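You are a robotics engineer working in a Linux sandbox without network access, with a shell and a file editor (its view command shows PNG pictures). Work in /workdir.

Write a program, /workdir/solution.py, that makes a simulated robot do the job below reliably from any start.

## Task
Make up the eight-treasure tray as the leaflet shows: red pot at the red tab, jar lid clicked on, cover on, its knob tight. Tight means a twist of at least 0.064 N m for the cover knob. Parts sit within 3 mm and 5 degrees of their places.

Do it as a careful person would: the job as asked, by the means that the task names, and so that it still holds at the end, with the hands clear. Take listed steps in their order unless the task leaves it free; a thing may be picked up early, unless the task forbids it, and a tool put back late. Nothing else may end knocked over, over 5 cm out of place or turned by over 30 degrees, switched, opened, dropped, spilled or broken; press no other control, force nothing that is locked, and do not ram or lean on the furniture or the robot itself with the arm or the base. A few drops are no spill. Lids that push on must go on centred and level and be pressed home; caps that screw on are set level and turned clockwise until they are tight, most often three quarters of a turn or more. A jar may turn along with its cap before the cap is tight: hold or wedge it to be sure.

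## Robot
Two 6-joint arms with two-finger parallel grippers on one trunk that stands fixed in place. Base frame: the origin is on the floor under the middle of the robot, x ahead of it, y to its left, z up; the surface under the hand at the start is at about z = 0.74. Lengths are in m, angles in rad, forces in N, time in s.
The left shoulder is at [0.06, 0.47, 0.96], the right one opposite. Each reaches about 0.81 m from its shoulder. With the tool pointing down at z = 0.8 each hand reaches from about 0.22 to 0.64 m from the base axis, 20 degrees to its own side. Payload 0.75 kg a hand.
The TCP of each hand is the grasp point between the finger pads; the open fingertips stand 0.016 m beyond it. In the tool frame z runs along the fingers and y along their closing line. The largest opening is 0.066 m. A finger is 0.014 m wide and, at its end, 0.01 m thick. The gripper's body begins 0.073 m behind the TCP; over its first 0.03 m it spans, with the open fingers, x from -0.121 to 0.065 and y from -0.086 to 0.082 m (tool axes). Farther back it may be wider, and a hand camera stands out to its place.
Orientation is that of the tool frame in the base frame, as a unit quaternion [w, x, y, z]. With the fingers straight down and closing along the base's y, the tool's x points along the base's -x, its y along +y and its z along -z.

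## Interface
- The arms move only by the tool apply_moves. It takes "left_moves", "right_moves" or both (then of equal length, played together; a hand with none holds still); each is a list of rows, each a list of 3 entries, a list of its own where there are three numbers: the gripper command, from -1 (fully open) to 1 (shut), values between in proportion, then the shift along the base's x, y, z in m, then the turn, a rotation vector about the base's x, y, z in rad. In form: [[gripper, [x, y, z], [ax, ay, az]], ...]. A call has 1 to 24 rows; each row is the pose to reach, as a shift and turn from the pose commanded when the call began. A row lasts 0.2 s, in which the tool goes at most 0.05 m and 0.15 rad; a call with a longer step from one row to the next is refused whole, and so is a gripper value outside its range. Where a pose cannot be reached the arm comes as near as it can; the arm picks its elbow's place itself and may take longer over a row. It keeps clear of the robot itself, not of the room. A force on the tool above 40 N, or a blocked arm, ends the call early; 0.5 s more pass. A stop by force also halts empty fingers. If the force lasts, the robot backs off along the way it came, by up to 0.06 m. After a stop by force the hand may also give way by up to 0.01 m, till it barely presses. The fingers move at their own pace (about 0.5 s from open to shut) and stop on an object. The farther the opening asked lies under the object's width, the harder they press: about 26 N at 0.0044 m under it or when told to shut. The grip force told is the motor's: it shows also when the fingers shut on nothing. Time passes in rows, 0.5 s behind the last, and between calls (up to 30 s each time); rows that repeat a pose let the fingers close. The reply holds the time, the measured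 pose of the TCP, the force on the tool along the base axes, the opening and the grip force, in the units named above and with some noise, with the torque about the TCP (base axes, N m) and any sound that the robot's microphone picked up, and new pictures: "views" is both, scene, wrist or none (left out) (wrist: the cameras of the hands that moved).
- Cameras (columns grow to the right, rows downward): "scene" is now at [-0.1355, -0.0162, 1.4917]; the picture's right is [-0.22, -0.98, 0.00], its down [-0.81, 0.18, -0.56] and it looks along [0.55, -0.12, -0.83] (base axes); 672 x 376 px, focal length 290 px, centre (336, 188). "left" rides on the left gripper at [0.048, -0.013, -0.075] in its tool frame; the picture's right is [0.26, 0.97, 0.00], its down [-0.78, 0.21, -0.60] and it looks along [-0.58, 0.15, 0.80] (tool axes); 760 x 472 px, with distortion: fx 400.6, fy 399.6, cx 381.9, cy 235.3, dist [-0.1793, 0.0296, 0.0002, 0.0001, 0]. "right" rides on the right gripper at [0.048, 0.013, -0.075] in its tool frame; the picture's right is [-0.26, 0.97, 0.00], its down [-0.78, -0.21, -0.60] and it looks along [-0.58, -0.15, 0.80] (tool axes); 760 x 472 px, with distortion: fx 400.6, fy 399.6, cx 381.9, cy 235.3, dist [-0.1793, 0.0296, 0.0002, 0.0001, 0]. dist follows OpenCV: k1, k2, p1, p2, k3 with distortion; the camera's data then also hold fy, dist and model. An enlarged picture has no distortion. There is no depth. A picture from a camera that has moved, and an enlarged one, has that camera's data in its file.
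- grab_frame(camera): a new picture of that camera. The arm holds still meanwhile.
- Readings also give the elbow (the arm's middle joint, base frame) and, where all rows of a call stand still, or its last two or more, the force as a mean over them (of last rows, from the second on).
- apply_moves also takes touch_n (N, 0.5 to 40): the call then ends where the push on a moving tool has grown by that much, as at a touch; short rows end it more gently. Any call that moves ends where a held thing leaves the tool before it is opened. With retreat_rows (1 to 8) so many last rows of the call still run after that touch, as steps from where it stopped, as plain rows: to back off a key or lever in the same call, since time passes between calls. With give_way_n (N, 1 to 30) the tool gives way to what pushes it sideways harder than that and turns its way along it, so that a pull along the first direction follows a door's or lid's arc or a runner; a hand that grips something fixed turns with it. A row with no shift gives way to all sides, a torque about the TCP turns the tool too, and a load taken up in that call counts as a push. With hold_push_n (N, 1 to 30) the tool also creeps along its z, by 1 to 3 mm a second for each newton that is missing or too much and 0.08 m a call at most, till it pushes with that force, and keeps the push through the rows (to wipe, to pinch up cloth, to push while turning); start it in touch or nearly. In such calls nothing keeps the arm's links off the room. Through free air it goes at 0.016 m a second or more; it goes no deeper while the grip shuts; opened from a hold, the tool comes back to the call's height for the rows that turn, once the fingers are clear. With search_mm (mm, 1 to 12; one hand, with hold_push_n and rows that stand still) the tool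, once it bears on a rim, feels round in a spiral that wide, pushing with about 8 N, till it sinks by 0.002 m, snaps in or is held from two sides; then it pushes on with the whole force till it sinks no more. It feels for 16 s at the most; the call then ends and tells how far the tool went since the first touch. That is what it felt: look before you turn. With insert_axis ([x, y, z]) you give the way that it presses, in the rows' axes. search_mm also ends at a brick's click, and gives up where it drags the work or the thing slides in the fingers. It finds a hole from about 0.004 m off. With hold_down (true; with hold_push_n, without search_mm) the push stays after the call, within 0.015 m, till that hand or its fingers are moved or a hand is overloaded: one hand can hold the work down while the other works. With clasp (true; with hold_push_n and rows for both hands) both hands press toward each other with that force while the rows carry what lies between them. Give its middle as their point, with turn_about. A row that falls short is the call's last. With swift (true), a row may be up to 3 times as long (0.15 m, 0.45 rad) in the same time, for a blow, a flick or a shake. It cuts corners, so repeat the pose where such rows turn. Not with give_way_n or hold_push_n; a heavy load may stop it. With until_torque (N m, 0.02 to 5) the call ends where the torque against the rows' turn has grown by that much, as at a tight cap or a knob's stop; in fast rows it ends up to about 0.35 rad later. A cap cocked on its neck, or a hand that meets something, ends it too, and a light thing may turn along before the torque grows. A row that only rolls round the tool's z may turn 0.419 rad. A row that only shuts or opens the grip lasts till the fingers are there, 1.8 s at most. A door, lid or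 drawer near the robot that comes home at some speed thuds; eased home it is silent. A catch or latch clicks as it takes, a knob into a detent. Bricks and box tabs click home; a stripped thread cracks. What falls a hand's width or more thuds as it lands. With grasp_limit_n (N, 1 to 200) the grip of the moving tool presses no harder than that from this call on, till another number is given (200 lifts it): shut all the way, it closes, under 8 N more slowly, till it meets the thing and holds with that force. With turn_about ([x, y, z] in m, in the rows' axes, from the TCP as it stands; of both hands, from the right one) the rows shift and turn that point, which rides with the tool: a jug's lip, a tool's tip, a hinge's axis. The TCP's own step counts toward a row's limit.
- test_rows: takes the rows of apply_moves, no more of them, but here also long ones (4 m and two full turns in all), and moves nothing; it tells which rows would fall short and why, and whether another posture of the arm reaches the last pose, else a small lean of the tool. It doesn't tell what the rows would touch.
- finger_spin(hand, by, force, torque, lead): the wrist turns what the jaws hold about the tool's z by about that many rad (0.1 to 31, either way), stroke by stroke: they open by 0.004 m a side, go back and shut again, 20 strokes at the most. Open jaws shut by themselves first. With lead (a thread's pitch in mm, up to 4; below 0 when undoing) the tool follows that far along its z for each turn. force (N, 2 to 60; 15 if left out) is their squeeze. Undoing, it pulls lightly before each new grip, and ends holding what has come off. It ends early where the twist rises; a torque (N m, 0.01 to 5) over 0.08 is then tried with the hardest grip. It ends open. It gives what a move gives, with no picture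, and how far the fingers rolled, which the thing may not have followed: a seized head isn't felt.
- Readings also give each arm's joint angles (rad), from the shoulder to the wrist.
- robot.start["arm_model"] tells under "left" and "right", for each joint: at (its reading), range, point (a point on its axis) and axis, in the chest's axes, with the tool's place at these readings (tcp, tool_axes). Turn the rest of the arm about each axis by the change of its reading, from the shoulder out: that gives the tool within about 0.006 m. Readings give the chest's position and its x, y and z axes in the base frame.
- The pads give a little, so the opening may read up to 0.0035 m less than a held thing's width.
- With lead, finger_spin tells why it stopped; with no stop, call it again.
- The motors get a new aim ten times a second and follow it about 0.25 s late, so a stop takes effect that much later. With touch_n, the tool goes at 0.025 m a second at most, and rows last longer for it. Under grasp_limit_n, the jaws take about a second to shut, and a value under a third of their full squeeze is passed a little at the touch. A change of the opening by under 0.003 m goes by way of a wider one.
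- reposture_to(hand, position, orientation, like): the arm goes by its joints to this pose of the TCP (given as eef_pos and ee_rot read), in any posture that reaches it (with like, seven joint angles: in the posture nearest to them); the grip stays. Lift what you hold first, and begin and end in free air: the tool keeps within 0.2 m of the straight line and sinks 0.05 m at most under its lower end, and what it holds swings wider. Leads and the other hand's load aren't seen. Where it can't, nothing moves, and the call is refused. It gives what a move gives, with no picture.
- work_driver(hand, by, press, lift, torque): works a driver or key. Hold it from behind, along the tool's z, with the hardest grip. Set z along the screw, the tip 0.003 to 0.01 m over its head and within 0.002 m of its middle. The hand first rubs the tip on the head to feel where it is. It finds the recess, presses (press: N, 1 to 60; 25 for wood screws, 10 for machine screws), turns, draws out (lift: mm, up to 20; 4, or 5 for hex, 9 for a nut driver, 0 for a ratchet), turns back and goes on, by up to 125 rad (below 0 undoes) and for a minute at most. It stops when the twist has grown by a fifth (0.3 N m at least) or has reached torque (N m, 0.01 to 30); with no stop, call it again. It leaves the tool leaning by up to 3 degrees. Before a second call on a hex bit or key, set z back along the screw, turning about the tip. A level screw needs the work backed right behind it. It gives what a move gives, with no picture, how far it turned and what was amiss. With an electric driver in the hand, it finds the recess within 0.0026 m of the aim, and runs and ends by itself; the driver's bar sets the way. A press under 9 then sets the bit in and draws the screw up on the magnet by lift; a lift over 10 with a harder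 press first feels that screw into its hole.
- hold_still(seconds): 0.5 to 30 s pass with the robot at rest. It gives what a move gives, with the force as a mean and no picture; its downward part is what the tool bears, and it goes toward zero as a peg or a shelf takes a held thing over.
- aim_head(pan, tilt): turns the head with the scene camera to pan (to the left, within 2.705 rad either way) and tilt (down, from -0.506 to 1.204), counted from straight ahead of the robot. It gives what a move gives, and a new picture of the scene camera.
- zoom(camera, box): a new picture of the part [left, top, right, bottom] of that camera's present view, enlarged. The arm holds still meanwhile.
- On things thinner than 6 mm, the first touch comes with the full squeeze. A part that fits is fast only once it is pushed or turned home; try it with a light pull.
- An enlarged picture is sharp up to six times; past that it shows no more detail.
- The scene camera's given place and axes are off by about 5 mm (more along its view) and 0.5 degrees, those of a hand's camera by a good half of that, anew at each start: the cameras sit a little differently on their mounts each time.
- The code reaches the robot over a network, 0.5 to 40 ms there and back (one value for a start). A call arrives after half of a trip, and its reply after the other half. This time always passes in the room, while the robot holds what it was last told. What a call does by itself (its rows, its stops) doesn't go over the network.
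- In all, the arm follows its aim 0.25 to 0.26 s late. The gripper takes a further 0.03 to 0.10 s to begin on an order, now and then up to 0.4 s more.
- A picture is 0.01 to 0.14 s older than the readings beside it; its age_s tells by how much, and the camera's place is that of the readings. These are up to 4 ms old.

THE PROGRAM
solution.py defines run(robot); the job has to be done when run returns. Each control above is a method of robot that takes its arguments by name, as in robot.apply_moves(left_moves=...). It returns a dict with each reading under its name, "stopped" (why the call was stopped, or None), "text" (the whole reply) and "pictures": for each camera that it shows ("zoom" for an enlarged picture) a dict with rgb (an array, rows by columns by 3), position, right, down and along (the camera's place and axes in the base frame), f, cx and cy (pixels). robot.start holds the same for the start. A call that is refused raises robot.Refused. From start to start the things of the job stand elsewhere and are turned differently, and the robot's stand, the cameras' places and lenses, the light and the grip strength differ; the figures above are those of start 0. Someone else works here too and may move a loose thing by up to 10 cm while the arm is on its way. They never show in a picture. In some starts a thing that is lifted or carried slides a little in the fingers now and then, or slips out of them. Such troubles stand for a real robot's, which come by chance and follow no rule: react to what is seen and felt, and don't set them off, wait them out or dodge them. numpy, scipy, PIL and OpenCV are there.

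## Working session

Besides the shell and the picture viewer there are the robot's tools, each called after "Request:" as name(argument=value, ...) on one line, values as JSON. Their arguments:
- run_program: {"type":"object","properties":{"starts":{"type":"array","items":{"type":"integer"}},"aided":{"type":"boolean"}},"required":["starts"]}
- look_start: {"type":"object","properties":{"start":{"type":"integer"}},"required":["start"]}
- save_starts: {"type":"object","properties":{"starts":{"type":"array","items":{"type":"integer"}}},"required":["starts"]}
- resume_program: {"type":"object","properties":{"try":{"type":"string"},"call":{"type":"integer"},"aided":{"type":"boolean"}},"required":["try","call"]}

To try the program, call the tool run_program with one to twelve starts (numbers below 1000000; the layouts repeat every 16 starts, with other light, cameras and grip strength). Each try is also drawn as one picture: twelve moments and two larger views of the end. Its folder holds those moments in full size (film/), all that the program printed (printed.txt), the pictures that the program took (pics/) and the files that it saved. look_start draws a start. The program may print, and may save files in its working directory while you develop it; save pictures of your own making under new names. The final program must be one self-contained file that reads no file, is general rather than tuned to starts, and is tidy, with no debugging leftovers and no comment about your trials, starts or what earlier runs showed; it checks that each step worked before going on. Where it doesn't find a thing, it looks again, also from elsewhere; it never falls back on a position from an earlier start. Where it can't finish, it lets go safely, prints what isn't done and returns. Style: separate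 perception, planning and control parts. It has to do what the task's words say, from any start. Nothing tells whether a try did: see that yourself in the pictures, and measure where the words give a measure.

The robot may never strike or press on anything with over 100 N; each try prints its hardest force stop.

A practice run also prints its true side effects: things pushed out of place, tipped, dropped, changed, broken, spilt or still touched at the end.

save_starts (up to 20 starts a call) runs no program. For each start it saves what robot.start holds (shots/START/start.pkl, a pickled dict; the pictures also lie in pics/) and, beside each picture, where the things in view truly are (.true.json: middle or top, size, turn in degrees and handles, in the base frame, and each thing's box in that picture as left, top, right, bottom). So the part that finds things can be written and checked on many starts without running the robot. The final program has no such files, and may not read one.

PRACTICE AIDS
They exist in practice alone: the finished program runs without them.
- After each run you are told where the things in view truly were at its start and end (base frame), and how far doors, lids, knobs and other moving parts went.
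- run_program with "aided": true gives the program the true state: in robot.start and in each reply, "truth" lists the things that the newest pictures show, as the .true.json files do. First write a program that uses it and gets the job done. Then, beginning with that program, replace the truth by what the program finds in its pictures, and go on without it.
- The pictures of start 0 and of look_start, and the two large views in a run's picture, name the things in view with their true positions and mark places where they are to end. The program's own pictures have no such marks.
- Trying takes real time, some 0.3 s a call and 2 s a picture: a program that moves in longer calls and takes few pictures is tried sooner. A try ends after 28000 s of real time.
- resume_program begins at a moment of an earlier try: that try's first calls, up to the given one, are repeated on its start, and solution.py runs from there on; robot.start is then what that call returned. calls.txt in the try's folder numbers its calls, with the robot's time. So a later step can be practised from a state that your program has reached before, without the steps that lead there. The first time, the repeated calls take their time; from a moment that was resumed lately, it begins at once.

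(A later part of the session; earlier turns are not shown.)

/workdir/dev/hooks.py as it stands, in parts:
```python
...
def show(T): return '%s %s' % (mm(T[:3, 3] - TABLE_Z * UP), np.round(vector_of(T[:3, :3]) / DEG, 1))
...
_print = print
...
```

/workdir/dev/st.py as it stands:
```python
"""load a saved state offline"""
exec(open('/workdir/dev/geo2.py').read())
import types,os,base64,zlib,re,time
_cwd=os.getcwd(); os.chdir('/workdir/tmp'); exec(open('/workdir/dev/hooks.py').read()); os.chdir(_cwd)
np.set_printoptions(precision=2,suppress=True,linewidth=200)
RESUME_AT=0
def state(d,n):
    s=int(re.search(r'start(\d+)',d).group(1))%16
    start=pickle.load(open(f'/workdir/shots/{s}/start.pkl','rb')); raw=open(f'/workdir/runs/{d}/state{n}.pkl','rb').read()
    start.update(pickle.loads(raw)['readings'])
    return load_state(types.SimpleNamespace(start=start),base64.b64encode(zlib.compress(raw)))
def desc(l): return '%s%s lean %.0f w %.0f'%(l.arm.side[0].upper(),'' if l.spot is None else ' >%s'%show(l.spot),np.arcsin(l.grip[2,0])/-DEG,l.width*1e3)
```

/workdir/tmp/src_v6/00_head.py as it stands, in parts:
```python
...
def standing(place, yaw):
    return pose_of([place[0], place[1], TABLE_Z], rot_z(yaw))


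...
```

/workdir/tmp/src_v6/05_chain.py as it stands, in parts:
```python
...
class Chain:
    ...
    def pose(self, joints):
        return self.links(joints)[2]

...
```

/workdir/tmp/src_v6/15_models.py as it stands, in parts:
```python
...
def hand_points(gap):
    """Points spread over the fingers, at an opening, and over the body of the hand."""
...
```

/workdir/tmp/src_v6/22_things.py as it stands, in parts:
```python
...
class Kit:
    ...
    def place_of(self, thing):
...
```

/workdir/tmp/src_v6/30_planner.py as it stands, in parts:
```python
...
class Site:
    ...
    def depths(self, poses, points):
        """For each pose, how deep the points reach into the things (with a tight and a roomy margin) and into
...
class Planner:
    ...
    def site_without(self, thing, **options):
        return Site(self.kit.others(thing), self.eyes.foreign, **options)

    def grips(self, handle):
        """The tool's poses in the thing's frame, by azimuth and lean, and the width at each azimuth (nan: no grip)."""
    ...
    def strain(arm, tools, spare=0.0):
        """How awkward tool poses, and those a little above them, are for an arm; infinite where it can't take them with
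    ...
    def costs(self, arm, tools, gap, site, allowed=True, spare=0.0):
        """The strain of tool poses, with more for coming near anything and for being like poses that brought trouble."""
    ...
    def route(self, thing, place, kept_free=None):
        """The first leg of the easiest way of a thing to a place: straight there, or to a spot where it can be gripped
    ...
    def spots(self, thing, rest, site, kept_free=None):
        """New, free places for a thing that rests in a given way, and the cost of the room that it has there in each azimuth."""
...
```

```bash
cd /workdir; export OMP_NUM_THREADS=1 OPENBLAS_NUM_THREADS=1; cat dev/geo2.py; cat dev/sf.py | head -40; cat > dev/a1.py <<'E'
exec(open('/workdir/dev/st.py').read())
job=state('027_start68',70); kit,pl=job.kit,job.planner
kit.jar.pose=kit.place_of(kit.jar); kit.jar.placed=True
for t in kit.things: _print(t.name, show(t.pose))
th=kit.lid
site,(grips,widths),gap=pl.site_without(th),pl.grips(th.handle),th.handle.widest_gap
for arm in job.arms:
    tools=th.pose@grips
    s=pl.strain(arm,tools); c=pl.costs(arm,tools,gap,site)
    _print(arm.side,'strain ok',np.isfinite(s).sum(),'cost ok',np.isfinite(c).sum(), s.min(), c.min())
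    _print(arm.calibration.state)
    d=site.depths(tools.reshape(-1,4,4),hand_points(round(gap,3)))[0].reshape(s.shape)
    _print(np.where(np.isfinite(s),d*1e3,np.nan).round(0))
E
python3 dev/a1.py
```

```text
import json,glob,pickle,sys
for f in sorted(glob.glob('/workdir/src/*.py')): exec(compile(open(f).read(),f,'exec'))
np.set_printoptions(precision=2,suppress=True,linewidth=200)
def load(path):
    p=json.load(open(path+'.json')); p['rgb']=cv2.imread(path+'.png')[...,::-1].copy(); return p
def campose(p):
    R=np.array([p['right'],p['down'],p['along']]).T
    return pose_of(p['position'],Rotation.from_matrix(R).as_matrix())
def draw(view,fit,scale=2,crop=True):
    im=np.clip(view.image*170,0,255).astype(np.uint8)[...,::-1]
    im=cv2.resize(im,None,fx=scale,fy=scale,interpolation=cv2.INTER_CUBIC)
    allp=[]
    for s in fit.sightings:
        if s.view is not view: continue
        px,_=s.in_picture(); allp.append(px)
        ok=np.ones(len(px),bool)
        if s.offsets is not None:
            m,w=s.misses(2.0); ok=(abs(m)<1.3)&(w>0.15)
        for u,o in zip(px,ok):
            cv2.circle(im,tuple(np.round(((u+0.5)*scale-0.5)*16).astype(int)),20,(0,255,0) if o else (255,0,255),-1,cv2.LINE_AA,4)
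    if crop and allp:
        a=np.vstack(allp)*scale; lo=np.maximum(a.min(0)-25,0).astype(int); hi=(a.max(0)+25).astype(int)
        im=im[lo[1]:hi[1],lo[0]:hi[0]]
    return im
def tile(ims,out,cols=2,w=760,h=480):
    o=[]
    for im in ims:
        k=min(w/im.shape[1],h/im.shape[0]); im=cv2.resize(im,None,fx=k,fy=k,interpolation=cv2.INTER_AREA if k<1 else cv2.INTER_CUBIC)
        t=np.zeros((h,w,3),np.uint8); t[:im.shape[0],:im.shape[1]]=im[:h,:w]; o.append(t)
    while len(o)%cols: o.append(np.zeros_like(o[0]))
    cv2.imwrite(out,np.vstack([np.hstack(o[r:r+cols]) for r in range(0,len(o),cols)]))
from scipy.spatial import cKDTree
def shapefit(fit,make,P,names,bodies,sig=0.002,outer=3):
    """joint GN on shape params + poses of a Fit"""
    P=dict(P); P0=dict(P)
    for it in range(outer):
        for b,a in bodies: b.shape=make(P,*a)
        fit.refine((4,3))
        ns=len(names); size=6*len(fit.free)+ns
        prior=np.r_[np.concatenate([1/np.square(b.doubt) for b in fit.free]),np.full(ns,1/sig**2)]
        N=np.diag(prior); g=-prior*np.r_[fit.twists.ravel(),[P[n]-P0[n] for n in names]]
        alt={}
        for n in names:
            Q=dict(P); Q[n]+=1e-4
            alt[n]={id(b):make(Q,*a) for b,a in bodies}
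        for s in fit.sightings:
            m,w=s.misses(1.5); pts,gr=s.gradients(); J=np.zeros((len(m),size))
            for body,sign in ((s.body,1),(s.view.camera,-1)):
                if body in fit.free:
                    k=fit.free.index(body); J[:,6*k:6*k+6]=sign*np.hstack([gr,np.cross(pts-fit.pivots[k]-fit.twists[k,:3],gr)])
            if id(s.body) in alt[names[0]]:
                eye=carry(inverse(s.body.pose),s.view.eye)
                for j,n in enumerate(names):
                    sh=alt[n][id(s.body)]
                    E=np.concatenate([p.outline(eye) for p in sh.solids+sh.borders if p.paint])
                    key=lambda e:np.hstack([e[:,0],0.004*e[:,2]])
                    dd,i=cKDTree(key(E)).query(key(s.edges))
                    d=E[i,0]-s.edges[:,0]; d-=E[i,1]*np.einsum('nj,nj->n',d,E[i,1])[:,None]
                    d[np.linalg.norm(d,axis=1)>4e-4]=0
                    J[:,size-ns+j]=np.einsum('nj,nj->n',d@s.body.pose[:3,:3].T,gr)/1e-4
            W=J.T*w/1.5**2; N+=W@J; g+=W@m
        C=np.linalg.inv(N); x=C@g
        for j,n in enumerate(names): P[n]+=x[size-ns+j]
        fit.twists+=x[:size-ns].reshape(-1,6)
        for k,b in enumerate(fit.free): b.pose=twisted(fit.origins[k],fit.twists[k],fit.pivots[k])
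    print('  '.join('%s=%.2f(%.2f)'%(n,P[n]*1e3,np.sqrt(C[size-ns+j,size-ns+j])*1e3) for j,n in enumerate(names)))
    for b,a in bodies: b.shape=make(P,*a)
    fit.refine((3,))
    return P
def loadlook(path,after=True):
    st=pickle.load(open(path,'rb')); p=dict(st['picture']); p['rgb']=cv2.imdecode(p['rgb'],1)
    kit=Kit()
    for t,P,pl in zip(kit.things,st['after' if after else 'poses'],st['placed']): t.pose=P; t.placed=pl
    v=View(p,Body(st['camera'],doubt=free_doubt(.003,.02)))
    v.blind=v.silhouette(st['camera']@inverse(st['mount']),finger_shape(round(st['gap'],3)).solids,7)
    return st,kit,v
def crop(v,pts,margin=12,gain=200):
    u=v.project(pts); lo=np.maximum(u.min(0)-margin,0).astype(int); hi=(u.max(0)+margin).astype(int)
    return np.clip(v.image[lo[1]:hi[1],lo[0]:hi[0],::-1]*gain,0,255).astype(np.uint8)
"""replay saved surveys and plan the righting: sf.py run:n ..."""
exec(open('/workdir/dev/st.py').read())
def resurvey(d,n):
    st=pickle.load(open(f'runs/{d}/survey{n}.pkl','rb'))
    k=max(m for f in glob.glob(f'runs/{d}/state*.pkl') if (m:=int(re.search(r'state(\d+)',f).group(1)))<int(n))
    j=state(d,k); kit,eyes=j.kit,j.eyes
    for t,P,pl in zip(kit.things,st['poses'],st['placed']): t.pose,t.placed=P,pl
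    eyes.head=Body(st['head'][0],doubt=st['head'][1]); zooms=[dict(z,rgb=cv2.imdecode(z['rgb'],1)) for z in st['zooms']]; it=iter(zooms+zooms)
    eyes.link.call=lambda *a,**k:{'pictures':{'zoom':next(it)}}; eyes.link.readings['truth']=st['truth']
    t0=time.time(); _sv(eyes); j.dt=time.time()-t0; j.before=st['poses']; j.zooms=zooms
    for a in j.arms: a.load=None
    return j
def centre(t):
    if t.name=='tray': return t.pose[:3,3]+0.008*t.pose[:3,0]+0.0155*UP
    return carry(t.pose,[0,0,{'seed jar':.0235,'jar lid':.006,'cover':.027,'cover knob':.013}.get(t.name,.0255)])
if __name__=='__main__':
  for a in sys.argv[1:]:
    d,n=a.split(':'); j=resurvey(d,n); link=j.link
    E=np.median([centre(t)-tr['centre'] for t in j.kit.found() if (tr:=true_of(link,t))],axis=0)
    for t,b in zip(j.kit.things,j.before):
        if t.pose is None: _print(a,t.name,'NOT FOUND'); continue
        if b is None or t.askew or length((b-t.pose)[:3,3])>0.005:
            tr=true_of(link,t); _print(a,t.name,'err',tr and mm(centre(t)-E-tr['centre']),'tilt %.0f'%(tilt_of(t.pose)/DEG),'true',tr and (tr['centre'],tr['tilt']),'%.0fs'%j.dt)
            if t.askew:
                t0=time.time()
                for step in range(4):
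                    try: l=j.planner.righting(t)
                    except Trouble as e: _print('    ',e); break
                    _print('    ',l.arm.side,'w %.0f'%(l.width*1e3),'tool z',(t.pose@l.grip)[:3,2].round(2),'->',(l.spot@l.grip)[:3,2].round(2),show(l.spot),'%.0fs'%(time.time()-t0)); t.pose=l.spot
                    if not t.askew: break
tray [589.2  80.3  -0. ] [  -0.    -0.  -179.9]
red pot [413.6 -46.6  -0. ] [  0.   -0.  114.3]
teal pot [ 576.7 -138.1    0. ] [ 0.  -0.  16.7]
orange pot [438.9 415.   -0. ] [  0.   -0.  -81.2]
purple pot [437.8 187.1   0. ] [ 0. -0. -4.]
yellow pot [ 698.8 -161.7    0. ] [-0.   0.  18.9]
blue pot [423.5  30.8  -0. ] [ -0.    0.  -11.3]
pink pot [ 410.4 -238.2    0. ] [ -0.    0.  110.8]
green pot [448.1 295.5  -0. ] [ 0.  -0.  -1.9]
cover [630.1 326.2  -0. ] [-0.  -0.   0.1]
seed jar [589.2  80.3   6. ] [  -0.    -0.  -179.9]
jar lid [ 631.1 -283.2   -0. ] [-0.   0.  -0.2]
cover knob [ 723.5 -268.5   -0. ] [-0.   0.  -0.5]
left strain ok 0 cost ok 0 inf inf
[ 0.03 -0.   -0.01 -0.09 -0.   -0.03  0.01 -0.   -0.   -0.    0.    0.    0.   -0.   -0.   -0.    0.    0.   -0.    0.   -0.    0.    0.    0.  ]
[[nan nan nan nan nan nan nan nan nan nan nan nan nan nan nan nan]
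 [nan nan nan nan nan nan nan nan nan nan nan nan nan nan nan nan]
 [nan nan nan nan nan nan nan nan nan nan nan nan nan nan nan nan]
 [nan nan nan nan nan nan nan nan nan nan nan nan nan nan nan nan]
 [nan nan nan nan nan nan nan nan nan nan nan nan nan nan nan nan]
 [nan nan nan nan nan nan nan nan nan nan nan nan nan nan nan nan]
 [nan nan nan nan nan nan nan nan nan nan nan nan nan nan nan nan]
 [nan nan nan nan nan nan nan nan nan nan nan nan nan nan nan nan]
 [nan nan nan nan nan nan nan nan nan nan nan nan nan nan nan nan]
 [nan nan nan nan nan nan nan nan nan nan nan nan nan nan nan nan]
 [nan nan nan nan nan nan nan nan nan nan nan nan nan nan nan nan]
 [nan nan nan nan nan nan nan nan nan nan nan nan nan nan nan nan]
 [nan nan nan nan nan nan nan nan nan nan nan nan nan nan nan nan]
 [nan nan nan nan nan nan nan nan nan nan nan nan nan nan nan nan]
 [nan nan nan nan nan nan nan nan nan nan nan nan nan nan nan nan]
 [nan nan nan nan nan nan nan nan nan nan nan nan nan nan nan nan]
 [nan nan nan nan nan nan nan nan nan nan nan nan nan nan nan nan]
 [nan nan nan nan nan nan nan nan nan nan nan nan nan nan nan nan]
 [nan nan nan nan nan nan nan nan nan nan nan nan nan nan nan nan]
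 [nan nan nan nan nan nan nan nan nan nan nan nan nan nan nan nan]
 [nan nan nan nan nan nan nan nan nan nan nan nan nan nan nan nan]
 [nan nan nan nan nan nan nan nan nan nan nan nan nan nan nan nan]
 [nan nan nan nan nan nan nan nan nan nan nan nan nan nan nan nan]
 [nan nan nan nan nan nan nan nan nan nan nan nan nan nan nan nan]]
right strain ok 181 cost ok 179 0.030240632995038964 0.22138686622700496
[ 0.    0.01 -0.02 -0.06  0.02 -0.01  0.01 -0.   -0.   -0.    0.    0.   -0.    0.    0.   -0.    0.   -0.    0.   -0.   -0.    0.   -0.   -0.  ]
[[nan nan nan nan -3. -3. -3. -3. -3. -3. -3. nan nan nan nan -3.]
 [nan nan nan nan -3. -3. -3. -3. -3. -3. nan nan nan nan nan nan]
 [nan nan nan nan -3. -3. -3. -3. -3. -3. -3. nan nan nan nan nan]
 [nan nan nan nan -3. -3. -3. -3. -3. -3. -3. -3. -3. -3. -3. -3.]
 [nan nan nan nan -3. -3. -3. -3. -3. -3. -3. -3. -3. -3. -3. -3.]
 [nan nan nan nan -3. -3. -3. -3. -3. -3. -3. -3. -3. -3. -3. -3.]
 [nan nan nan nan -3. -3. -3. -3. -3. -3. -3. -3. -3. -3. -3. -3.]
 [nan nan -3. -3. -3. -3. -3. -3. -3. -3. nan nan nan nan nan nan]
 [-3. -3. -3. -3. -3. -3. nan nan nan nan nan nan nan nan nan nan]
 [-3. -3. -3. -3. -3. -3. nan nan nan nan nan nan nan nan nan nan]
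 [-3. -3. -3. -3. -3. nan nan nan nan nan nan nan nan nan nan nan]
 [-3. -3. -3. -3. -3. nan nan nan nan nan nan nan nan nan nan nan]
 [-3. -3. -3. -3. -3. nan nan nan nan nan nan nan nan nan nan nan]
 [nan nan nan nan nan nan nan nan nan nan nan nan nan nan nan nan]
 [-3. nan nan nan nan nan nan nan nan nan nan nan nan nan nan nan]
 [-3. -3. -3. -3. -3. nan nan nan nan nan nan nan nan nan nan nan]
 [-3. -3. -3. -3. -3. nan nan nan nan nan nan nan nan nan nan nan]
 [-3. -3. -3. -3. -3. nan nan nan nan nan nan nan nan nan nan nan]
 [-3. -3. -3. -3. -3. -3. nan nan nan nan nan nan nan nan nan nan]
 [-3. -3. -3. -3. -3. -3. -3. -3. nan nan nan nan nan nan nan nan]
 [nan nan nan -3. -3. -3. -3. -3. -3. -3. -3. -3. -3. -3. nan nan]
 [nan nan nan nan -3. -3. -3. -3. -3. -3. -3. -3. -3. -3.  5. 16.]
 [nan nan nan nan -3. -3. -3. -3. -3. -3. -3. -3. -3. -3. -3. -3.]
 [nan nan nan nan -3. -3. -3. -3. -3. -3. -3. -3. -3. -3. -3. -3.]]
```

```bash
cd /workdir; cat src/00_head.py src/05_chain.py src/40_arm.py
```

```text
"""Makes up the eight-treasure tray: jar, lid, eight pots, cover and knob, in the leaflet's order.

Parts of this file: geometry, models of the things, perception, planning, control and the job itself.
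Poses are 4 x 4 matrices in the base frame; lengths are in m and angles in rad.
"""
import collections
import contextlib
import functools
import itertools

import cv2
import numpy as np
from scipy.linalg import block_diag
from scipy.spatial import ConvexHull
from scipy.spatial.transform import Rotation

DEG = np.pi / 180
UP = np.array([0.0, 0.0, 1.0])
DOWN = np.diag([-1.0, 1.0, -1.0])
TABLE_Z = 0.74


class Trouble(Exception):
    """A step cannot be done."""


class Changed(Trouble):
    """Something has been found in a new place, so the plan no longer holds."""


# ======================================================================================================
# Geometry
# ======================================================================================================

def rot_x(angle):
    c, s = np.cos(angle), np.sin(angle)
    return np.array([[1, 0, 0], [0, c, -s], [0, s, c]])


def rot_y(angle):
    c, s = np.cos(angle), np.sin(angle)
    return np.array([[c, 0, s], [0, 1, 0], [-s, 0, c]])


def rot_z(angle):
    c, s = np.cos(angle), np.sin(angle)
    return np.array([[c, -s, 0], [s, c, 0], [0, 0, 1]])


def rot_of(vector):
    return cv2.Rodrigues(np.asarray(vector, float))[0]


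def vector_of(rotation):
    return Rotation.from_matrix(rotation).as_rotvec()


def pose_of(place=(0, 0, 0), rotation=None):
    pose = np.eye(4)
    pose[:3, 3] = place
    if rotation is not None:
        pose[:3, :3] = rotation
    return pose


def inverse(pose):
    return pose_of(-pose[:3, :3].T @ pose[:3, 3], pose[:3, :3].T)


def carry(pose, points):
    """Points of a pose's own frame, in the frame that the pose is given in."""
    return np.asarray(points) @ pose[:3, :3].T + pose[:3, 3]


def shifted(pose, shift):
    return pose_of(shift) @ pose


def raised(pose, height):
    return shifted(pose, height * UP)


def backed(tool, distance):
    """A tool pose drawn back upward, square to the line along which the fingers close."""
    return shifted(tool, distance * unit(UP - tool[2, 1] * tool[:3, 1]))


def turned(pose, angle):
    """A pose turned about the upright through its own origin."""
    return pose_of(pose[:3, 3], rot_z(angle) @ pose[:3, :3])


def standing(place, yaw):
    return pose_of([place[0], place[1], TABLE_Z], rot_z(yaw))


def twisted(pose, twist, pivot):
    """A pose after a shift (twist[:3]) and a turn about a pivot (twist[3:]), both along the base axes."""
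    turn = rot_of(twist[3:])
    return pose_of(pivot + twist[:3] + turn @ (pose[:3, 3] - pivot), turn @ pose[:3, :3])


def twist_between(start, end):
    return np.r_[end[:3, 3] - start[:3, 3], vector_of(end[:3, :3] @ start[:3, :3].T)]


def yaw_of(pose):
    return np.arctan2(pose[1, 0] - pose[0, 1], pose[0, 0] + pose[1, 1])


def tilt_of(pose):
    return np.arccos(np.clip(pose[2, 2], -1, 1))


def wrapped(angle, period=2 * np.pi):
    return (angle + period / 2) % period - period / 2


def unit(vectors):
    return vectors / np.maximum(np.linalg.norm(vectors, axis=-1, keepdims=True), 1e-12)


def length(vector):
    return float(np.linalg.norm(vector))


# ======================================================================================================
# Kinematics
# ======================================================================================================

class Chain:
    """One arm's links. Joints: waist, shoulder, elbow, forearm roll, wrist pitch and wrist roll."""

    UPPER_ARM, ELBOW_SET, FOREARM, HAND = np.hypot(0.3, 0.06), np.arctan2(0.06, 0.3), 0.3, 0.1997
    LONGEST_SPAN = 0.6
    TOOL_AXES = np.array([[0.0, 0, 1], [0, 1, 0], [-1, 0, 0]])
    LOW = np.array([-3.05, -1.81, 0.035, -3.05, 0.0, -3.05])
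    HIGH = np.array([3.05, 1.22, 3.10, 3.05, 2.19, 3.05])
    EASY_LOW, EASY_HIGH = LOW + [0.1, 0.03, 0.5, 0.2, 0.35, 0.15], HIGH - [0.1, 0.03, 0.5, 0.2, 0.22, 0.15]

    def __init__(self, side, start):
        self.shoulder = np.add(start["chest position"], start["arm_model"][side]["point"][1])
        self.senses = np.array([1, 1, 1, 1, 1, 1] if side == "right" else [-1, 1, 1, -1, 1, -1])

    def from_reading(self, angles):
        return self.senses * np.delete(angles, 2)

    def as_reading(self, joints):
        return np.insert(self.senses * joints, 2, 0.0)

    def links(self, joints):
        """A point on each joint's axis, the axes, and the tool's pose."""
        waist = rot_z(joints[0])
        upper = waist @ rot_y(joints[1] + self.ELBOW_SET)
        forearm = waist @ rot_y(joints[1] + joints[2] - np.pi / 2) @ rot_x(joints[3])
        hand = forearm @ rot_y(joints[4]) @ rot_x(joints[5])
        elbow = self.shoulder + self.UPPER_ARM * upper[:, 2]
        wrist = elbow + self.FOREARM * forearm[:, 0]
        return (np.array([self.shoulder, self.shoulder, elbow, wrist, wrist, wrist]),
                np.array([UP, waist[:, 1], waist[:, 1], forearm[:, 0], forearm[:, 1], hand[:, 0]]),
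                pose_of(wrist + self.HAND * hand[:, 0], hand @ self.TOOL_AXES))

    def pose(self, joints):
        return self.links(joints)[2]

    def jacobian(self, joints):
        points, axes, pose = self.links(joints)
        return np.vstack([np.cross(axes, pose[:3, 3] - points).T, axes.T])

    def solve(self, poses):
        """The joints for one tool pose or an array of them; beyond the arm's reach the elbow comes out overstretched."""
        wrist = poses[..., :3, 3] - self.HAND * poses[..., :3, 2] - self.shoulder
        beyond = np.maximum(np.linalg.norm(wrist, axis=-1) - self.LONGEST_SPAN, 0)
        span = np.clip(np.linalg.norm(wrist, axis=-1), 0.05, self.LONGEST_SPAN)
        waist = np.arctan2(wrist[..., 1], wrist[..., 0])
        rise = np.arcsin(unit(wrist)[..., 2])
        corner = [np.arccos(np.clip((a * a + span * span - b * b) / (2 * a * span), -1, 1))
                  for a, b in ((self.UPPER_ARM, self.FOREARM), (self.FOREARM, self.UPPER_ARM))]
        shoulder, pitch = np.pi / 2 - rise - corner[0] - self.ELBOW_SET, corner[1] - rise
        cw, sw, cp, sp = np.cos(waist), np.sin(waist), np.cos(pitch), np.sin(pitch)
        forearm = np.stack([cw * cp, sw * cp, -sp, -sw, cw, 0 * cw, cw * sp, sw * sp, cp], axis=-1)
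        hand = forearm.reshape(*waist.shape, 3, 3) @ poses[..., :3, :3] @ self.TOOL_AXES.T
        elbow = pitch - shoulder + np.pi / 2 - 15 * beyond
        return np.stack([waist, shoulder, elbow, np.arctan2(hand[..., 1, 0], -hand[..., 2, 0]),
                         np.arccos(np.clip(hand[..., 0, 0], -1, 1)), np.arctan2(hand[..., 0, 1], hand[..., 0, 2])], axis=-1)

    def within_reach(self, joints):
        return np.clip(joints, self.LOW + [0, 0, 0.43, 0, 0.2, 0], self.HIGH)

    def leeway(self, joints):
        """How far the joints are from their ends, a stretched elbow and a straight wrist; below 0 they are too near."""
        return np.minimum(joints - self.EASY_LOW, self.EASY_HIGH - joints).min(axis=-1)


# ======================================================================================================
# Control: the link to the robot, and its arms
# ======================================================================================================

class Link:
    """The robot and its newest readings."""

    def __init__(self, robot):
        self.robot, self.readings, self.sounds = robot, dict(robot.start), []

    def call(self, control, **arguments):
        try:
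            reply = getattr(self.robot, control)(**arguments)
        except self.robot.Refused as refusal:
            raise Trouble(f"the robot refused {control}: {refusal}") from refusal
        self.readings.update(reply)
        self.sounds += [line[len("heard:"):].strip() for line in reply["text"].splitlines() if line.startswith("heard:")]
        return reply


class Arm:
    """One arm. Its soft joints sag and stick, so each command leads the joint angles that are wanted.

    `tool` is the true pose of the tool, `aim` the pose last commanded, `load` the thing in the hand and `hold` that
    thing's pose in the tool frame.
    """

    STIFFNESS = np.array([43.0, 265, 227, 18, 37, 10])  # N m / rad
    BREAKAWAY = np.array([0.001, 0.0015, 0.002, 0.002, 0.002, 0.002])  # a shorter way gets only a part of the lead

    def __init__(self, link, side):
        self.link, self.side, self.sign = link, side, 1 if side == "left" else -1
        self.chain = Chain(side, link.readings)
        self.calibration = Calibration(self.chain)
        self.aim = self.chain.pose(self.joints)
        self.mount = inverse(self.aim) @ camera_pose(link.readings["pictures"][side])
        self.rest = self.chain.solve(pose_of([0.3, 0.56 * self.sign, 1.03], rot_z(0.36 * self.sign) @ DOWN))
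        self.wanted_gap, self.bias = WIDEST_GAP, np.zeros(6)
        self.load = self.hold = None

    def reading(self, name):
        return self.link.readings[f"{self.side}_{name}"]

    @property
    def joints(self):
        """The joint angles, with the digits that their readings lack taken from the position of the tool."""
        joints = self.chain.from_reading(self.reading("joint angles"))
        jacobian = self.chain.jacobian(joints)[:3]
        miss = self.reading("eef_pos") - self.chain.pose(joints)[:3, 3]
        return joints + jacobian.T @ np.linalg.solve(jacobian @ jacobian.T + 0.02 * np.eye(3), miss)

    @property
    def tool(self):
        return self.calibration.true_pose(self.joints)

    @property
    def gap(self):
        return max(0.0, self.reading("finger_gap"))

    @property
    def holding(self):
        return self.load is not None and self.gap > 0.002

    def lead(self, joints, senses, force):
        """How far the command must lie beyond the joints for them to get there, moving in these senses."""
        points, axes, pose = self.chain.links(joints)
        outreach = length((points[3] - points[0])[:2]) - 0.45
        levers = axes @ np.cross(pose[:3, 2], -UP)
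        sag = np.array([0, -0.0193 - 0.045 * outreach, -0.0082, -0.019 * levers[3], -0.0095 * levers[4], 0])
        friction = np.array([0.0053, 0.0127 + 0.02 * outreach, 0.0088, 0.0024, 0.0036, 0.0056])
        return sag + senses * friction + np.cross(axes, pose[:3, 3] - points) @ force / self.STIFFNESS

    def command(self, poses, **options):
        """Sends poses as rows, adding rows where a step would be too long."""
        rows, grip = [self.aim], float(np.clip(1 - 2 * self.wanted_gap / WIDEST_GAP, -1, 1))
        for pose in poses:
            start, step = rows[-1], twist_between(rows[-1], pose)
            count = int(max(length(step[:3]) / 0.048, length(step[3:]) / 0.145)) + 1
            rows += [twisted(start, step * (k + 1) / count, start[:3, 3]) for k in range(count)]
        for first in range(1, len(rows), 24):
            twists = [twist_between(self.aim, pose) for pose in rows[first:first + 24]]
            moves = {f"{self.side}_moves": [[grip, twist[:3].tolist(), twist[3:].tolist()] for twist in twists]}
            reply = self.link.call("apply_moves", views="none", **moves, **options)
            self.aim = rows[first:first + 24][-1]
            if reply["stopped"]:
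                self.aim = self.chain.pose(self.joints + self.lead(self.joints, 0, np.zeros(3)))
                raise Trouble(f"the {self.side} arm was stopped: {reply['stopped']}")

    def follow(self, path, speed, force=np.zeros(3), free=True):
        """Moves along a path of joint angles, easing in and out. In free air it learns from what is left of the way."""
        path = np.vstack([self.joints, self.chain.within_reach(path)])
        places = np.array([self.chain.pose(joints)[:3, 3] for joints in path])
        steps = np.maximum(np.linalg.norm(np.diff(places, axis=0), axis=1), 0.25 * np.abs(np.diff(path, axis=0)).max(axis=1))
        way = np.r_[0, np.cumsum(steps + 1e-9)]
        count = int(way[-1] / (0.2 * speed)) + 2
        shares = np.linspace(0, 1, count + 1)[1:]
        marks = way[-1] * (shares - 0.1 * np.sin(2 * np.pi * shares))
        previous, senses, poses = path[0], np.zeros(6), []
        for joints in np.stack([np.interp(marks, way, angles) for angles in path.T], axis=1):
            previous, senses = joints, np.clip(senses + (joints - previous) / self.BREAKAWAY, -1, 1)
            pose = self.chain.pose(joints + self.lead(joints, senses, force))
            poses.append(twisted(pose, self.bias, pose[:3, 3]))
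        self.command(poses)
        if free:
            left = self.chain.jacobian(path[-1]) @ ((path[-1] - self.joints) * (np.abs(senses) > 0.99))
            self.bias += 0.4 * left / max(1.0, length(left[:3]) / 0.008, length(left[3:]) / 0.03)

    def go(self, pose, speed=0.04, **options):
        """Moves the tool straight to a true pose."""
        start, step = self.tool, twist_between(self.tool, pose)
        line = np.array([twisted(start, share * step, start[:3, 3]) for share in np.linspace(0, 1, 9)[1:]])
        self.follow(self.calibration.joints_for(line), speed, **options)

    def miss(self, pose):
        """How far the tool is from a pose, sideways; height and turn count less."""
        step = twist_between(self.tool, pose)
        return length(step * [1, 1, 0.4, 0.04, 0.04, 0.04])

    def settle(self, pose, tolerance=0.001, tries=4):
        for _ in range(tries):
            if self.miss(pose) < tolerance:
                break
            self.go(pose)

    def swing_to(self, joints):
        """Goes to a posture by the robot's own planning, after which the commanded pose is known."""
        pose = self.chain.pose(joints)
        x, y, z, w = Rotation.from_matrix(pose[:3, :3]).as_quat()
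        self.link.call("reposture_to", hand=self.side, position=pose[:3, 3].tolist(), orientation=[w, x, y, z],
                       like=self.chain.as_reading(joints).tolist())
        self.aim, self.bias = pose, np.zeros(6)

    def twist(self):
        """The clockwise twist that the wrist bears, its own friction included, as a mean over some readings."""
        torques = [self.link.call("hold_still", seconds=0.5)[f"{self.side}_torque"] for _ in range(5)]
        return -np.mean(torques, axis=0) @ self.tool[:3, 2]

    def set_gap(self, gap, **options):
        self.wanted_gap = gap
        self.command([self.aim] * 2, **options)
```

```bash
cd /workdir; export OMP_NUM_THREADS=1 OPENBLAS_NUM_THREADS=1; cat > dev/a1.py <<'E'
exec(open('/workdir/dev/st.py').read())
job=state('027_start68',70); kit,pl=job.kit,job.planner
kit.jar.pose=kit.place_of(kit.jar); kit.jar.placed=True
th=kit.lid
site,(grips,widths),gap=pl.site_without(th),pl.grips(th.handle),th.handle.widest_gap
place=kit.place_of(th)
for arm in job.arms:
    tools=place@grips
    c=pl.costs(arm,tools,gap,site)
    _print(arm.side,'deliver by lean',c.min(axis=0))
    _print(arm.side,'strain by lean',pl.strain(arm,tools).min(axis=0))
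places,room=pl.spots(th,th.upright,site)
_print(len(places))
tools=np.array([standing(p,0)@th.upright for p in places])[:,None,None]@grips
stay=np.array([pl.costs(arm,tools,gap+0.004,site,spare=0.025) for arm in job.arms])
for s,p in enumerate(places): _print(p*1e3,room[s].min().round(1),'L',stay[0,s].min(axis=0)[4:].round(1),'R',stay[1,s].min().round(1))
try: _print(desc(pl.route(th,place)))
except Trouble as e: _print(e)
im=np.dstack([pl.bench*80,site.taken*200,np.clip(site.foreign*2000,0,255)]).astype(np.uint8)[::-1,::-1]
cv2.imwrite('tmp/a.png',cv2.resize(im,None,fx=1.5,fy=1.5))
E
python3 dev/a1.py
```

```text
left deliver by lean [1.45 2.21  inf  inf  inf  inf  inf  inf 1.26 1.19 1.29 1.68 1.91 2.49  inf  inf]
left strain by lean [0.45 1.1   inf  inf  inf  inf  inf 0.91 0.16 0.19 0.29 0.5  0.75 0.99 1.25 1.54]
right deliver by lean [inf inf inf inf inf inf inf inf inf inf inf inf inf inf inf inf]
right strain by lean [inf inf inf inf inf inf inf inf inf inf inf inf inf inf inf inf]
57
[418. 112.] 1.0 L [1.  1.  1.  1.1 1.3 1.4 1.8 inf inf inf inf inf] R inf
[ 430. -168.] 0.9 L [inf inf inf inf inf inf inf inf inf inf inf inf] R 0.0
[ 430. -140.] 0.0 L [inf inf inf inf inf inf inf inf inf inf inf inf] R 0.0
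[ 458. -196.] 0.9 L [inf inf inf inf inf inf inf inf inf inf inf inf] R 0.0
[ 458. -168.] 0.0 L [inf inf inf inf inf inf inf inf inf inf inf inf] R 0.0
[ 458. -140.] 0.0 L [inf inf inf inf inf inf inf inf inf inf inf inf] R 0.0
[ 458. -112.] 0.8 L [inf inf inf inf inf inf inf inf inf inf inf inf] R 0.0
[ 486. -224.] 0.8 L [inf inf inf inf inf inf inf inf inf inf inf inf] R 0.0
[ 486. -196.] 0.0 L [inf inf inf inf inf inf inf inf inf inf inf inf] R 0.0
[ 486. -168.] 0.0 L [inf inf inf inf inf inf inf inf inf inf inf inf] R 0.0
[ 486. -140.] 0.0 L [inf inf inf inf inf inf inf inf inf inf inf inf] R 0.0
[ 486. -112.] 0.4 L [inf inf inf inf inf inf inf inf inf inf inf inf] R 0.0
[ 514. -308.] 1.3 L [inf inf inf inf inf inf inf inf inf inf inf inf] R 0.8
[ 514. -280.] 0.0 L [inf inf inf inf inf inf inf inf inf inf inf inf] R 0.1
[ 514. -252.] 0.0 L [inf inf inf inf inf inf inf inf inf inf inf inf] R 0.0
[ 514. -224.] 0.0 L [inf inf inf inf inf inf inf inf inf inf inf inf] R 0.0
[ 514. -196.] 0.9 L [inf inf inf inf inf inf inf inf inf inf inf inf] R 0.0
[514. 224.] 1.2 L [inf inf inf inf inf inf inf inf inf inf inf inf] R inf
[514. 448.] 0.8 L [0.  0.4 0.1 0.5 1.4 1.2 1.5 1.7 1.8 inf inf inf] R inf
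[ 542. -308.] 0.9 L [inf inf inf inf inf inf inf inf inf inf inf inf] R 0.3
[ 542. -280.] 0.0 L [inf inf inf inf inf inf inf inf inf inf inf inf] R 0.0
[ 542. -252.] 0.0 L [inf inf inf inf inf inf inf inf inf inf inf inf] R 0.0
[ 542. -224.] 1.1 L [inf inf inf inf inf inf inf inf inf inf inf inf] R 0.0
[ 550. -268.] 0.0 L [inf inf inf inf inf inf inf inf inf inf inf inf] R 0.0
[ 566. -268.] 0.0 L [inf inf inf inf inf inf inf inf inf inf inf inf] R 0.0
[ 570. -308.] 0.6 L [inf inf inf inf inf inf inf inf inf inf inf inf] R 0.6
[ 570. -280.] 0.0 L [inf inf inf inf inf inf inf inf inf inf inf inf] R 0.0
[ 570. -268.] 0.0 L [inf inf inf inf inf inf inf inf inf inf inf inf] R 0.0
[ 570. -252.] 0.0 L [inf inf inf inf inf inf inf inf inf inf inf inf] R 0.0
[ 570. -224.] 0.9 L [inf inf inf inf inf inf inf inf inf inf inf inf] R 0.0
[570. -76.] 1.3 L [inf inf inf inf inf inf inf inf inf inf inf inf] R 1.4
[574. -76.] 1.3 L [inf inf inf inf inf inf inf inf inf inf inf inf] R 1.6
[590. -76.] 1.1 L [inf inf inf inf inf inf inf inf inf inf inf inf] R 1.1
[594. -76.] 1.1 L [inf inf inf inf inf inf inf inf inf inf inf inf] R 1.1
[ 598. -308.] 0.4 L [inf inf inf inf inf inf inf inf inf inf inf inf] R 2.1
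[ 598. -280.] 0.0 L [inf inf inf inf inf inf inf inf inf inf inf inf] R 0.0
[ 598. -252.] 0.0 L [inf inf inf inf inf inf inf inf inf inf inf inf] R 0.0
[ 598. -224.] 0.0 L [inf inf inf inf inf inf inf inf inf inf inf inf] R 0.1
[598. -76.] 1.1 L [inf inf inf inf inf inf inf inf inf inf inf inf] R 1.2
[602. -76.] 1.1 L [inf inf inf inf inf inf inf inf inf inf inf inf] R 1.0
[ 626. -308.] 0.2 L [inf inf inf inf inf inf inf inf inf inf inf inf] R 2.0
[ 626. -252.] 0.0 L [inf inf inf inf inf inf inf inf inf inf inf inf] R 0.0
[ 626. -224.] 0.0 L [inf inf inf inf inf inf inf inf inf inf inf inf] R 0.0
[ 626. -196.] 0.6 L [inf inf inf inf inf inf inf inf inf inf inf inf] R 1.2
[626. -84.] 1.2 L [inf inf inf inf inf inf inf inf inf inf inf inf] R 1.3
[ 654. -308.] 0.6 L [inf inf inf inf inf inf inf inf inf inf inf inf] R 0.5
[ 654. -280.] 0.0 L [inf inf inf inf inf inf inf inf inf inf inf inf] R 5.4
[ 654. -252.] 0.3 L [inf inf inf inf inf inf inf inf inf inf inf inf] R 0.1
[654. -84.] 0.0 L [inf inf inf inf inf inf inf inf inf inf inf inf] R inf
[ 682. -308.] 1.5 L [inf inf inf inf inf inf inf inf inf inf inf inf] R 5.0
[682. -84.] 0.0 L [inf inf inf inf inf inf inf inf inf inf inf inf] R inf
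[682. -56.] 0.5 L [inf inf inf inf inf inf inf inf inf inf inf inf] R inf
[698. -72.] 0.0 L [inf inf inf inf inf inf inf inf inf inf inf inf] R inf
[710. -84.] 0.0 L [inf inf inf inf inf inf inf inf inf inf inf inf] R inf
[710. -56.] 0.0 L [inf inf inf inf inf inf inf inf inf inf inf inf] R inf
[710. -28.] 0.3 L [inf inf inf inf inf inf inf inf inf inf inf inf] R inf
[718. 184.] 0.2 L [inf inf inf inf inf inf inf inf inf inf inf inf] R inf
no way found to bring the jar lid to its place
```

View /workdir/tmp/a.png

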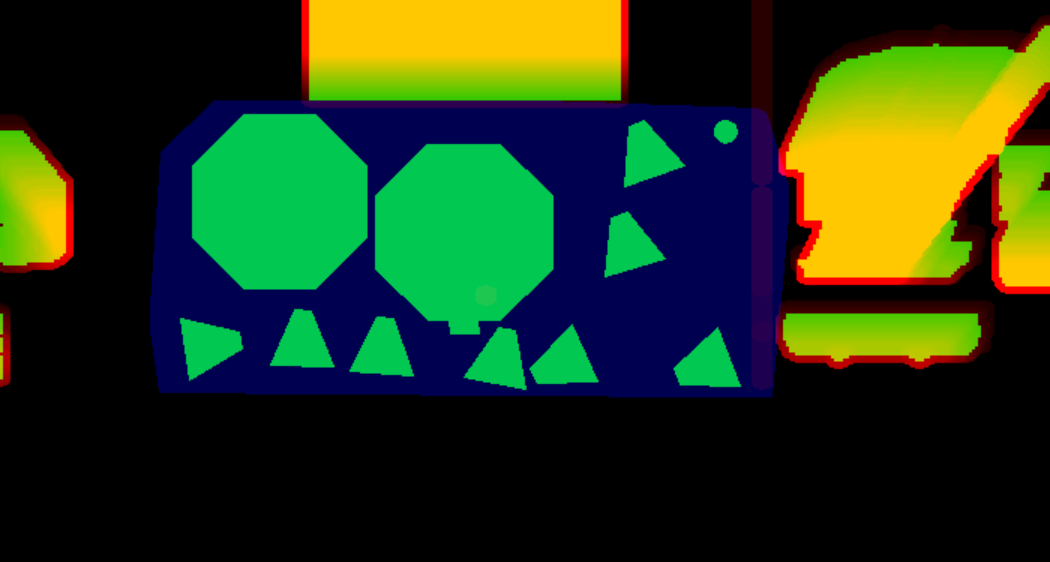

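```bash
cd /workdir; cat dev/p1.py; cat dev/ed.py; cat dev/s1.py | head -30; ls shots; sed -n 1,60p src/15_models.py
```

```text
exec(open('/workdir/dev/geo2.py').read())
import time,types
NAMES={'tray':'lacquer tray','cover':'tray cover'}
def setup(s):
    st=pickle.load(open(f'shots/{s}/start.pkl','rb')); link=types.SimpleNamespace(readings=st)
    arms=[Arm(link,h) for h in ('left','right')]; kit=Kit()
    poses,H,_=pickle.load(open(f'tmp/survey{s}.pkl','rb'))
    T={t['name']:t for t in json.load(open(f'shots/{s}/pics/000_scene.true.json'))['things']}
    E=np.median([P[:2,3]-T[n]['centre'][:2] for t,P in zip(kit.things,poses) if (n:=t.name.replace(' pot',' snack pot')) in T],axis=0)
    for t,P in zip(kit.things,poses): t.pose=shifted(P,[-E[0],-E[1],0])
    H=cv2.warpAffine(H,np.array([[1,0,-E[1]/.004],[0,1,-E[0]/.004]]),H.shape[::-1],flags=cv2.INTER_NEAREST)
    pl=Planner(kit,arms,types.SimpleNamespace(foreign=H)); pl.mark_bench()
    return kit,arms,pl
def desc(l,goal):
    return '%s%s%.0f/%.0f'%(l.arm.side[0].upper(),'' if l.spot is None else '>%.2f,%.2f:'%tuple(l.spot[:2,3]),np.arcsin(l.grip[2,0])/-DEG,l.width*1e3)
if __name__=='__main__':
  for s in map(int,sys.argv[1:]):
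    kit,arms,pl=setup(s); t0=time.time(); out=[]
    shift,way=pl.tray_shift(np.zeros(3))
    print(s,'shift',shift[:2]*1e3,[t.name for t in way],'%.1fs'%(time.time()-t0))
    for t in way:
        try:
            l=pl.route(t,shifted(kit.place_of(t),shift),pl.swept(shift)); t.pose=l.spot; out.append('aside '+desc(l,None))
        except Trouble: out.append('aside FAIL')
    kit.tray.pose=shifted(kit.tray.pose,shift)
    for t in [kit.jar,kit.lid,*kit.pots,kit.cover,kit.knob]:
        txt=t.name.split()[0 if 'pot' in t.name else -1][:3]+':'
        for k in range(4):
            try: l=pl.route(t,kit.place_of(t))
            except Trouble: txt+='FAIL'; t.pose=kit.place_of(t); break
            txt+=desc(l,None)
            t.pose=l.spot if l.spot is not None else turned(kit.place_of(t),l.turn)
            if l.spot is None: break
        t.placed=True; out.append(txt)
    print('   ',' '.join(out),'%.0fs'%(time.time()-t0),flush=True)
def edit(p,*pairs):
    p='/workdir/'+p; s=open(p).read()
    for a,b in pairs:
        assert s.count(a)>=1,(p,a)
        s=s.replace(a,b)
    open(p,'w').write(s)
def between(p,a,b,new):
    p='/workdir/'+p; s=open(p).read(); i=s.index(a); j=s.index(b,i) if b else len(s)
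    open(p,'w').write(s[:i]+new+s[j:])
"""replay the first survey of runs from their pics"""
exec(open('/workdir/dev/geo2.py').read())
import types,time,re
for d in sys.argv[1:]:
    fs=sorted(glob.glob(f'runs/{d}/pics/*_zoom.png'))[:4]; sc=[f for f in sorted(glob.glob(f'runs/{d}/pics/*_scene.png')) if f<fs[0]][-1]
    it=iter([load(f[:-4]) for f in fs]); kit=Kit()
    eyes=Eyes(types.SimpleNamespace(call=lambda c,**k:{'pictures':{'scene':load(sc[:-4])} if c=='aim_head' else {'zoom':next(it)}}),kit)
    eyes.aim_head(0,0.9); t0=time.time(); eyes.survey(); s=int(re.search(r'start(\d+)',d).group(1))%16
    T={t['name']:t for t in json.load(open(f'shots/{s}/pics/000_scene.true.json'))['things']}
    print(d,'%.0fs'%(time.time()-t0),[t.name for t in kit.things if t.pose is None or t.askew],[(t.name[:3],round(wrapped(yaw_of(t.pose)/DEG-T[n]['yaw']-90,360))) for t in kit.pots if (n:=t.name.replace(' pot',' snack pot')) in T and t.pose is not None],flush=True)
0
1
10
11
12
13
14
15
2
3
4
5
6
7
8
9

# Each thing's origin lies on the table under its middle. A pot's x points to its narrow end, the tray's to its tab.

POT_ORDER = ("red", "teal", "orange", "purple", "yellow", "blue", "pink", "green")  # counterclockwise from the tab
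TRAY_FLOOR, TRAY_LEDGE, TRAY_RIDGE, TRAY_LIP = 0.006, 0.020, 0.0198, 0.029
TRAY_TAB = box((0.121, 0.131), (-0.012, 0.012), (0.008,))
POT_RADIUS, POT_TOP = 0.0703, 0.032
POT_MIDDLE = np.array([-0.009, 0, POT_TOP / 2])  # equally far from its three long walls
JAR_TOP, LID_HEIGHT, LID_SEAT = 0.046, 0.0116, 0.040
COVER_SEAT, COVER_TOP, COVER_DISC, COVER_STUD = 0.0215, 0.0427, 0.044, 0.053
KNOB_PERCH = 0.007  # over the disc, before the thread has taken it
THREAD_LENGTH, THREAD_PITCH = 0.006, 0.001


def pot_shape(paint):
    def wedge(half_length, half_width):
        narrow = half_width - 2 * half_length * np.tan(np.pi / 8)
        return np.array([[half_length, -narrow, POT_TOP], [half_length, narrow, POT_TOP],
                         [-half_length, half_width, POT_TOP], [-half_length, -half_width, POT_TOP]])

    top, window = wedge(0.037, 0.04185), wedge(0.031, 0.03287)
    fin = np.vstack([box((-0.0195, 0.0045), (-0.006, 0.006), (POT_TOP, 0.0487)),
                     box((-0.0187, 0.0037), (-0.0052, 0.0052), (0.0495,))])
    sills = [Border(window[a] + np.outer(span, window[b] - window[a]), paint, closed=False)
             for a, b, span in ((2, 1, (0.05, 0.85)), (0, 3, (0.15, 0.95)), (3, 2, (0.05, 0.38)), (3, 2, (0.62, 0.95)))]
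    return Shape([Solid(np.vstack([top, top * [1, 1, 0]]), paint, gloss=0.25), Solid(fin, paint)], [Border(top, paint, fold=True), *sills])


def tray_shape():
    def ridge(middle):
        return [(middle - 0.0015, TRAY_FLOOR), (middle - 0.0015, TRAY_RIDGE - 0.003), (middle, TRAY_RIDGE),
                (middle + 0.0015, TRAY_RIDGE - 0.003), (middle + 0.0015, TRAY_FLOOR)]

    lip = [(0.1126, TRAY_LEDGE), (0.1126, 0.0266), (0.1114, 0.0286), (0.1088, 0.0286), (0.1085, 0.0283), (0.1085, TRAY_LEDGE)]
    divider = np.array([[x, y, z] for x in (0.0357, 0.1164) for y, z in ridge(0)])
    return Shape([Solid(np.vstack([octagon(0.1175, 0), octagon(0.1175, 0.004)]), "black", lambda a, b: a[2] + b[2] < 0.001, 0.004),
                  *octagon_walls([(a, z) for a in (0.1085, 0.1175) for z in (0.004, TRAY_LEDGE)], "black", TRAY_LEDGE - 0.001),
                  *octagon_walls(lip, "gold", TRAY_LEDGE + 0.001), *octagon_walls(ridge(0.0305), "gold", TRAY_FLOOR + 0.001),
                  *[Solid(divider @ rot_z((k + 0.5) * np.pi / 4).T, "gold",
                          lambda a, b: length(a - b) > 0.03 and a[2] > TRAY_FLOOR + 0.002, 0.004) for k in range(8)]],
                 glass=[Solid(box((0.1175, 0.136), (-0.019, 0.019), (0, 0.012)))])


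def cover_shape():
    metal = [Solid(turned_body([(0.0154, COVER_DISC - 0.002), (0.0154, COVER_DISC)], 32), "gold"),
             Solid(turned_body([(0.002, COVER_DISC), (0.002, COVER_STUD)], 16), "gold", None, 0.001)]
    return Shape([*octagon_walls([(a, z) for a in (0.1125, 0.1164) for z in (COVER_TOP - 0.0006, COVER_TOP)], "trim"),
                  *octagon_walls([(a, z) for a in (0.1161, 0.1166) for z in (0, 0.0038)], "trim"), *metal],
                 glass=[Solid(np.vstack([octagon(0.1166, 0), octagon(0.1166, COVER_TOP)]))])


def jar_shape():
    return Shape([Solid(turned_body([(0.026, 0), (0.028, 0.002), (0.028, 0.0375), (0.027, 0.0385)]), "white"),
                  Solid(turned_body([(0.0238, 0.0385), (0.0238, JAR_TOP)]), "white")],
                 [Border(ring(0.0238, JAR_TOP), "white"), Border(ring(0.0215, JAR_TOP)[::-1], "white")])


def lid_shape():
    return Shape([Solid(turned_body([(0.0283, 0), (0.0283, 0.0096), (0.0277, 0.011), (0.0263, LID_HEIGHT)]), "gold")])
```

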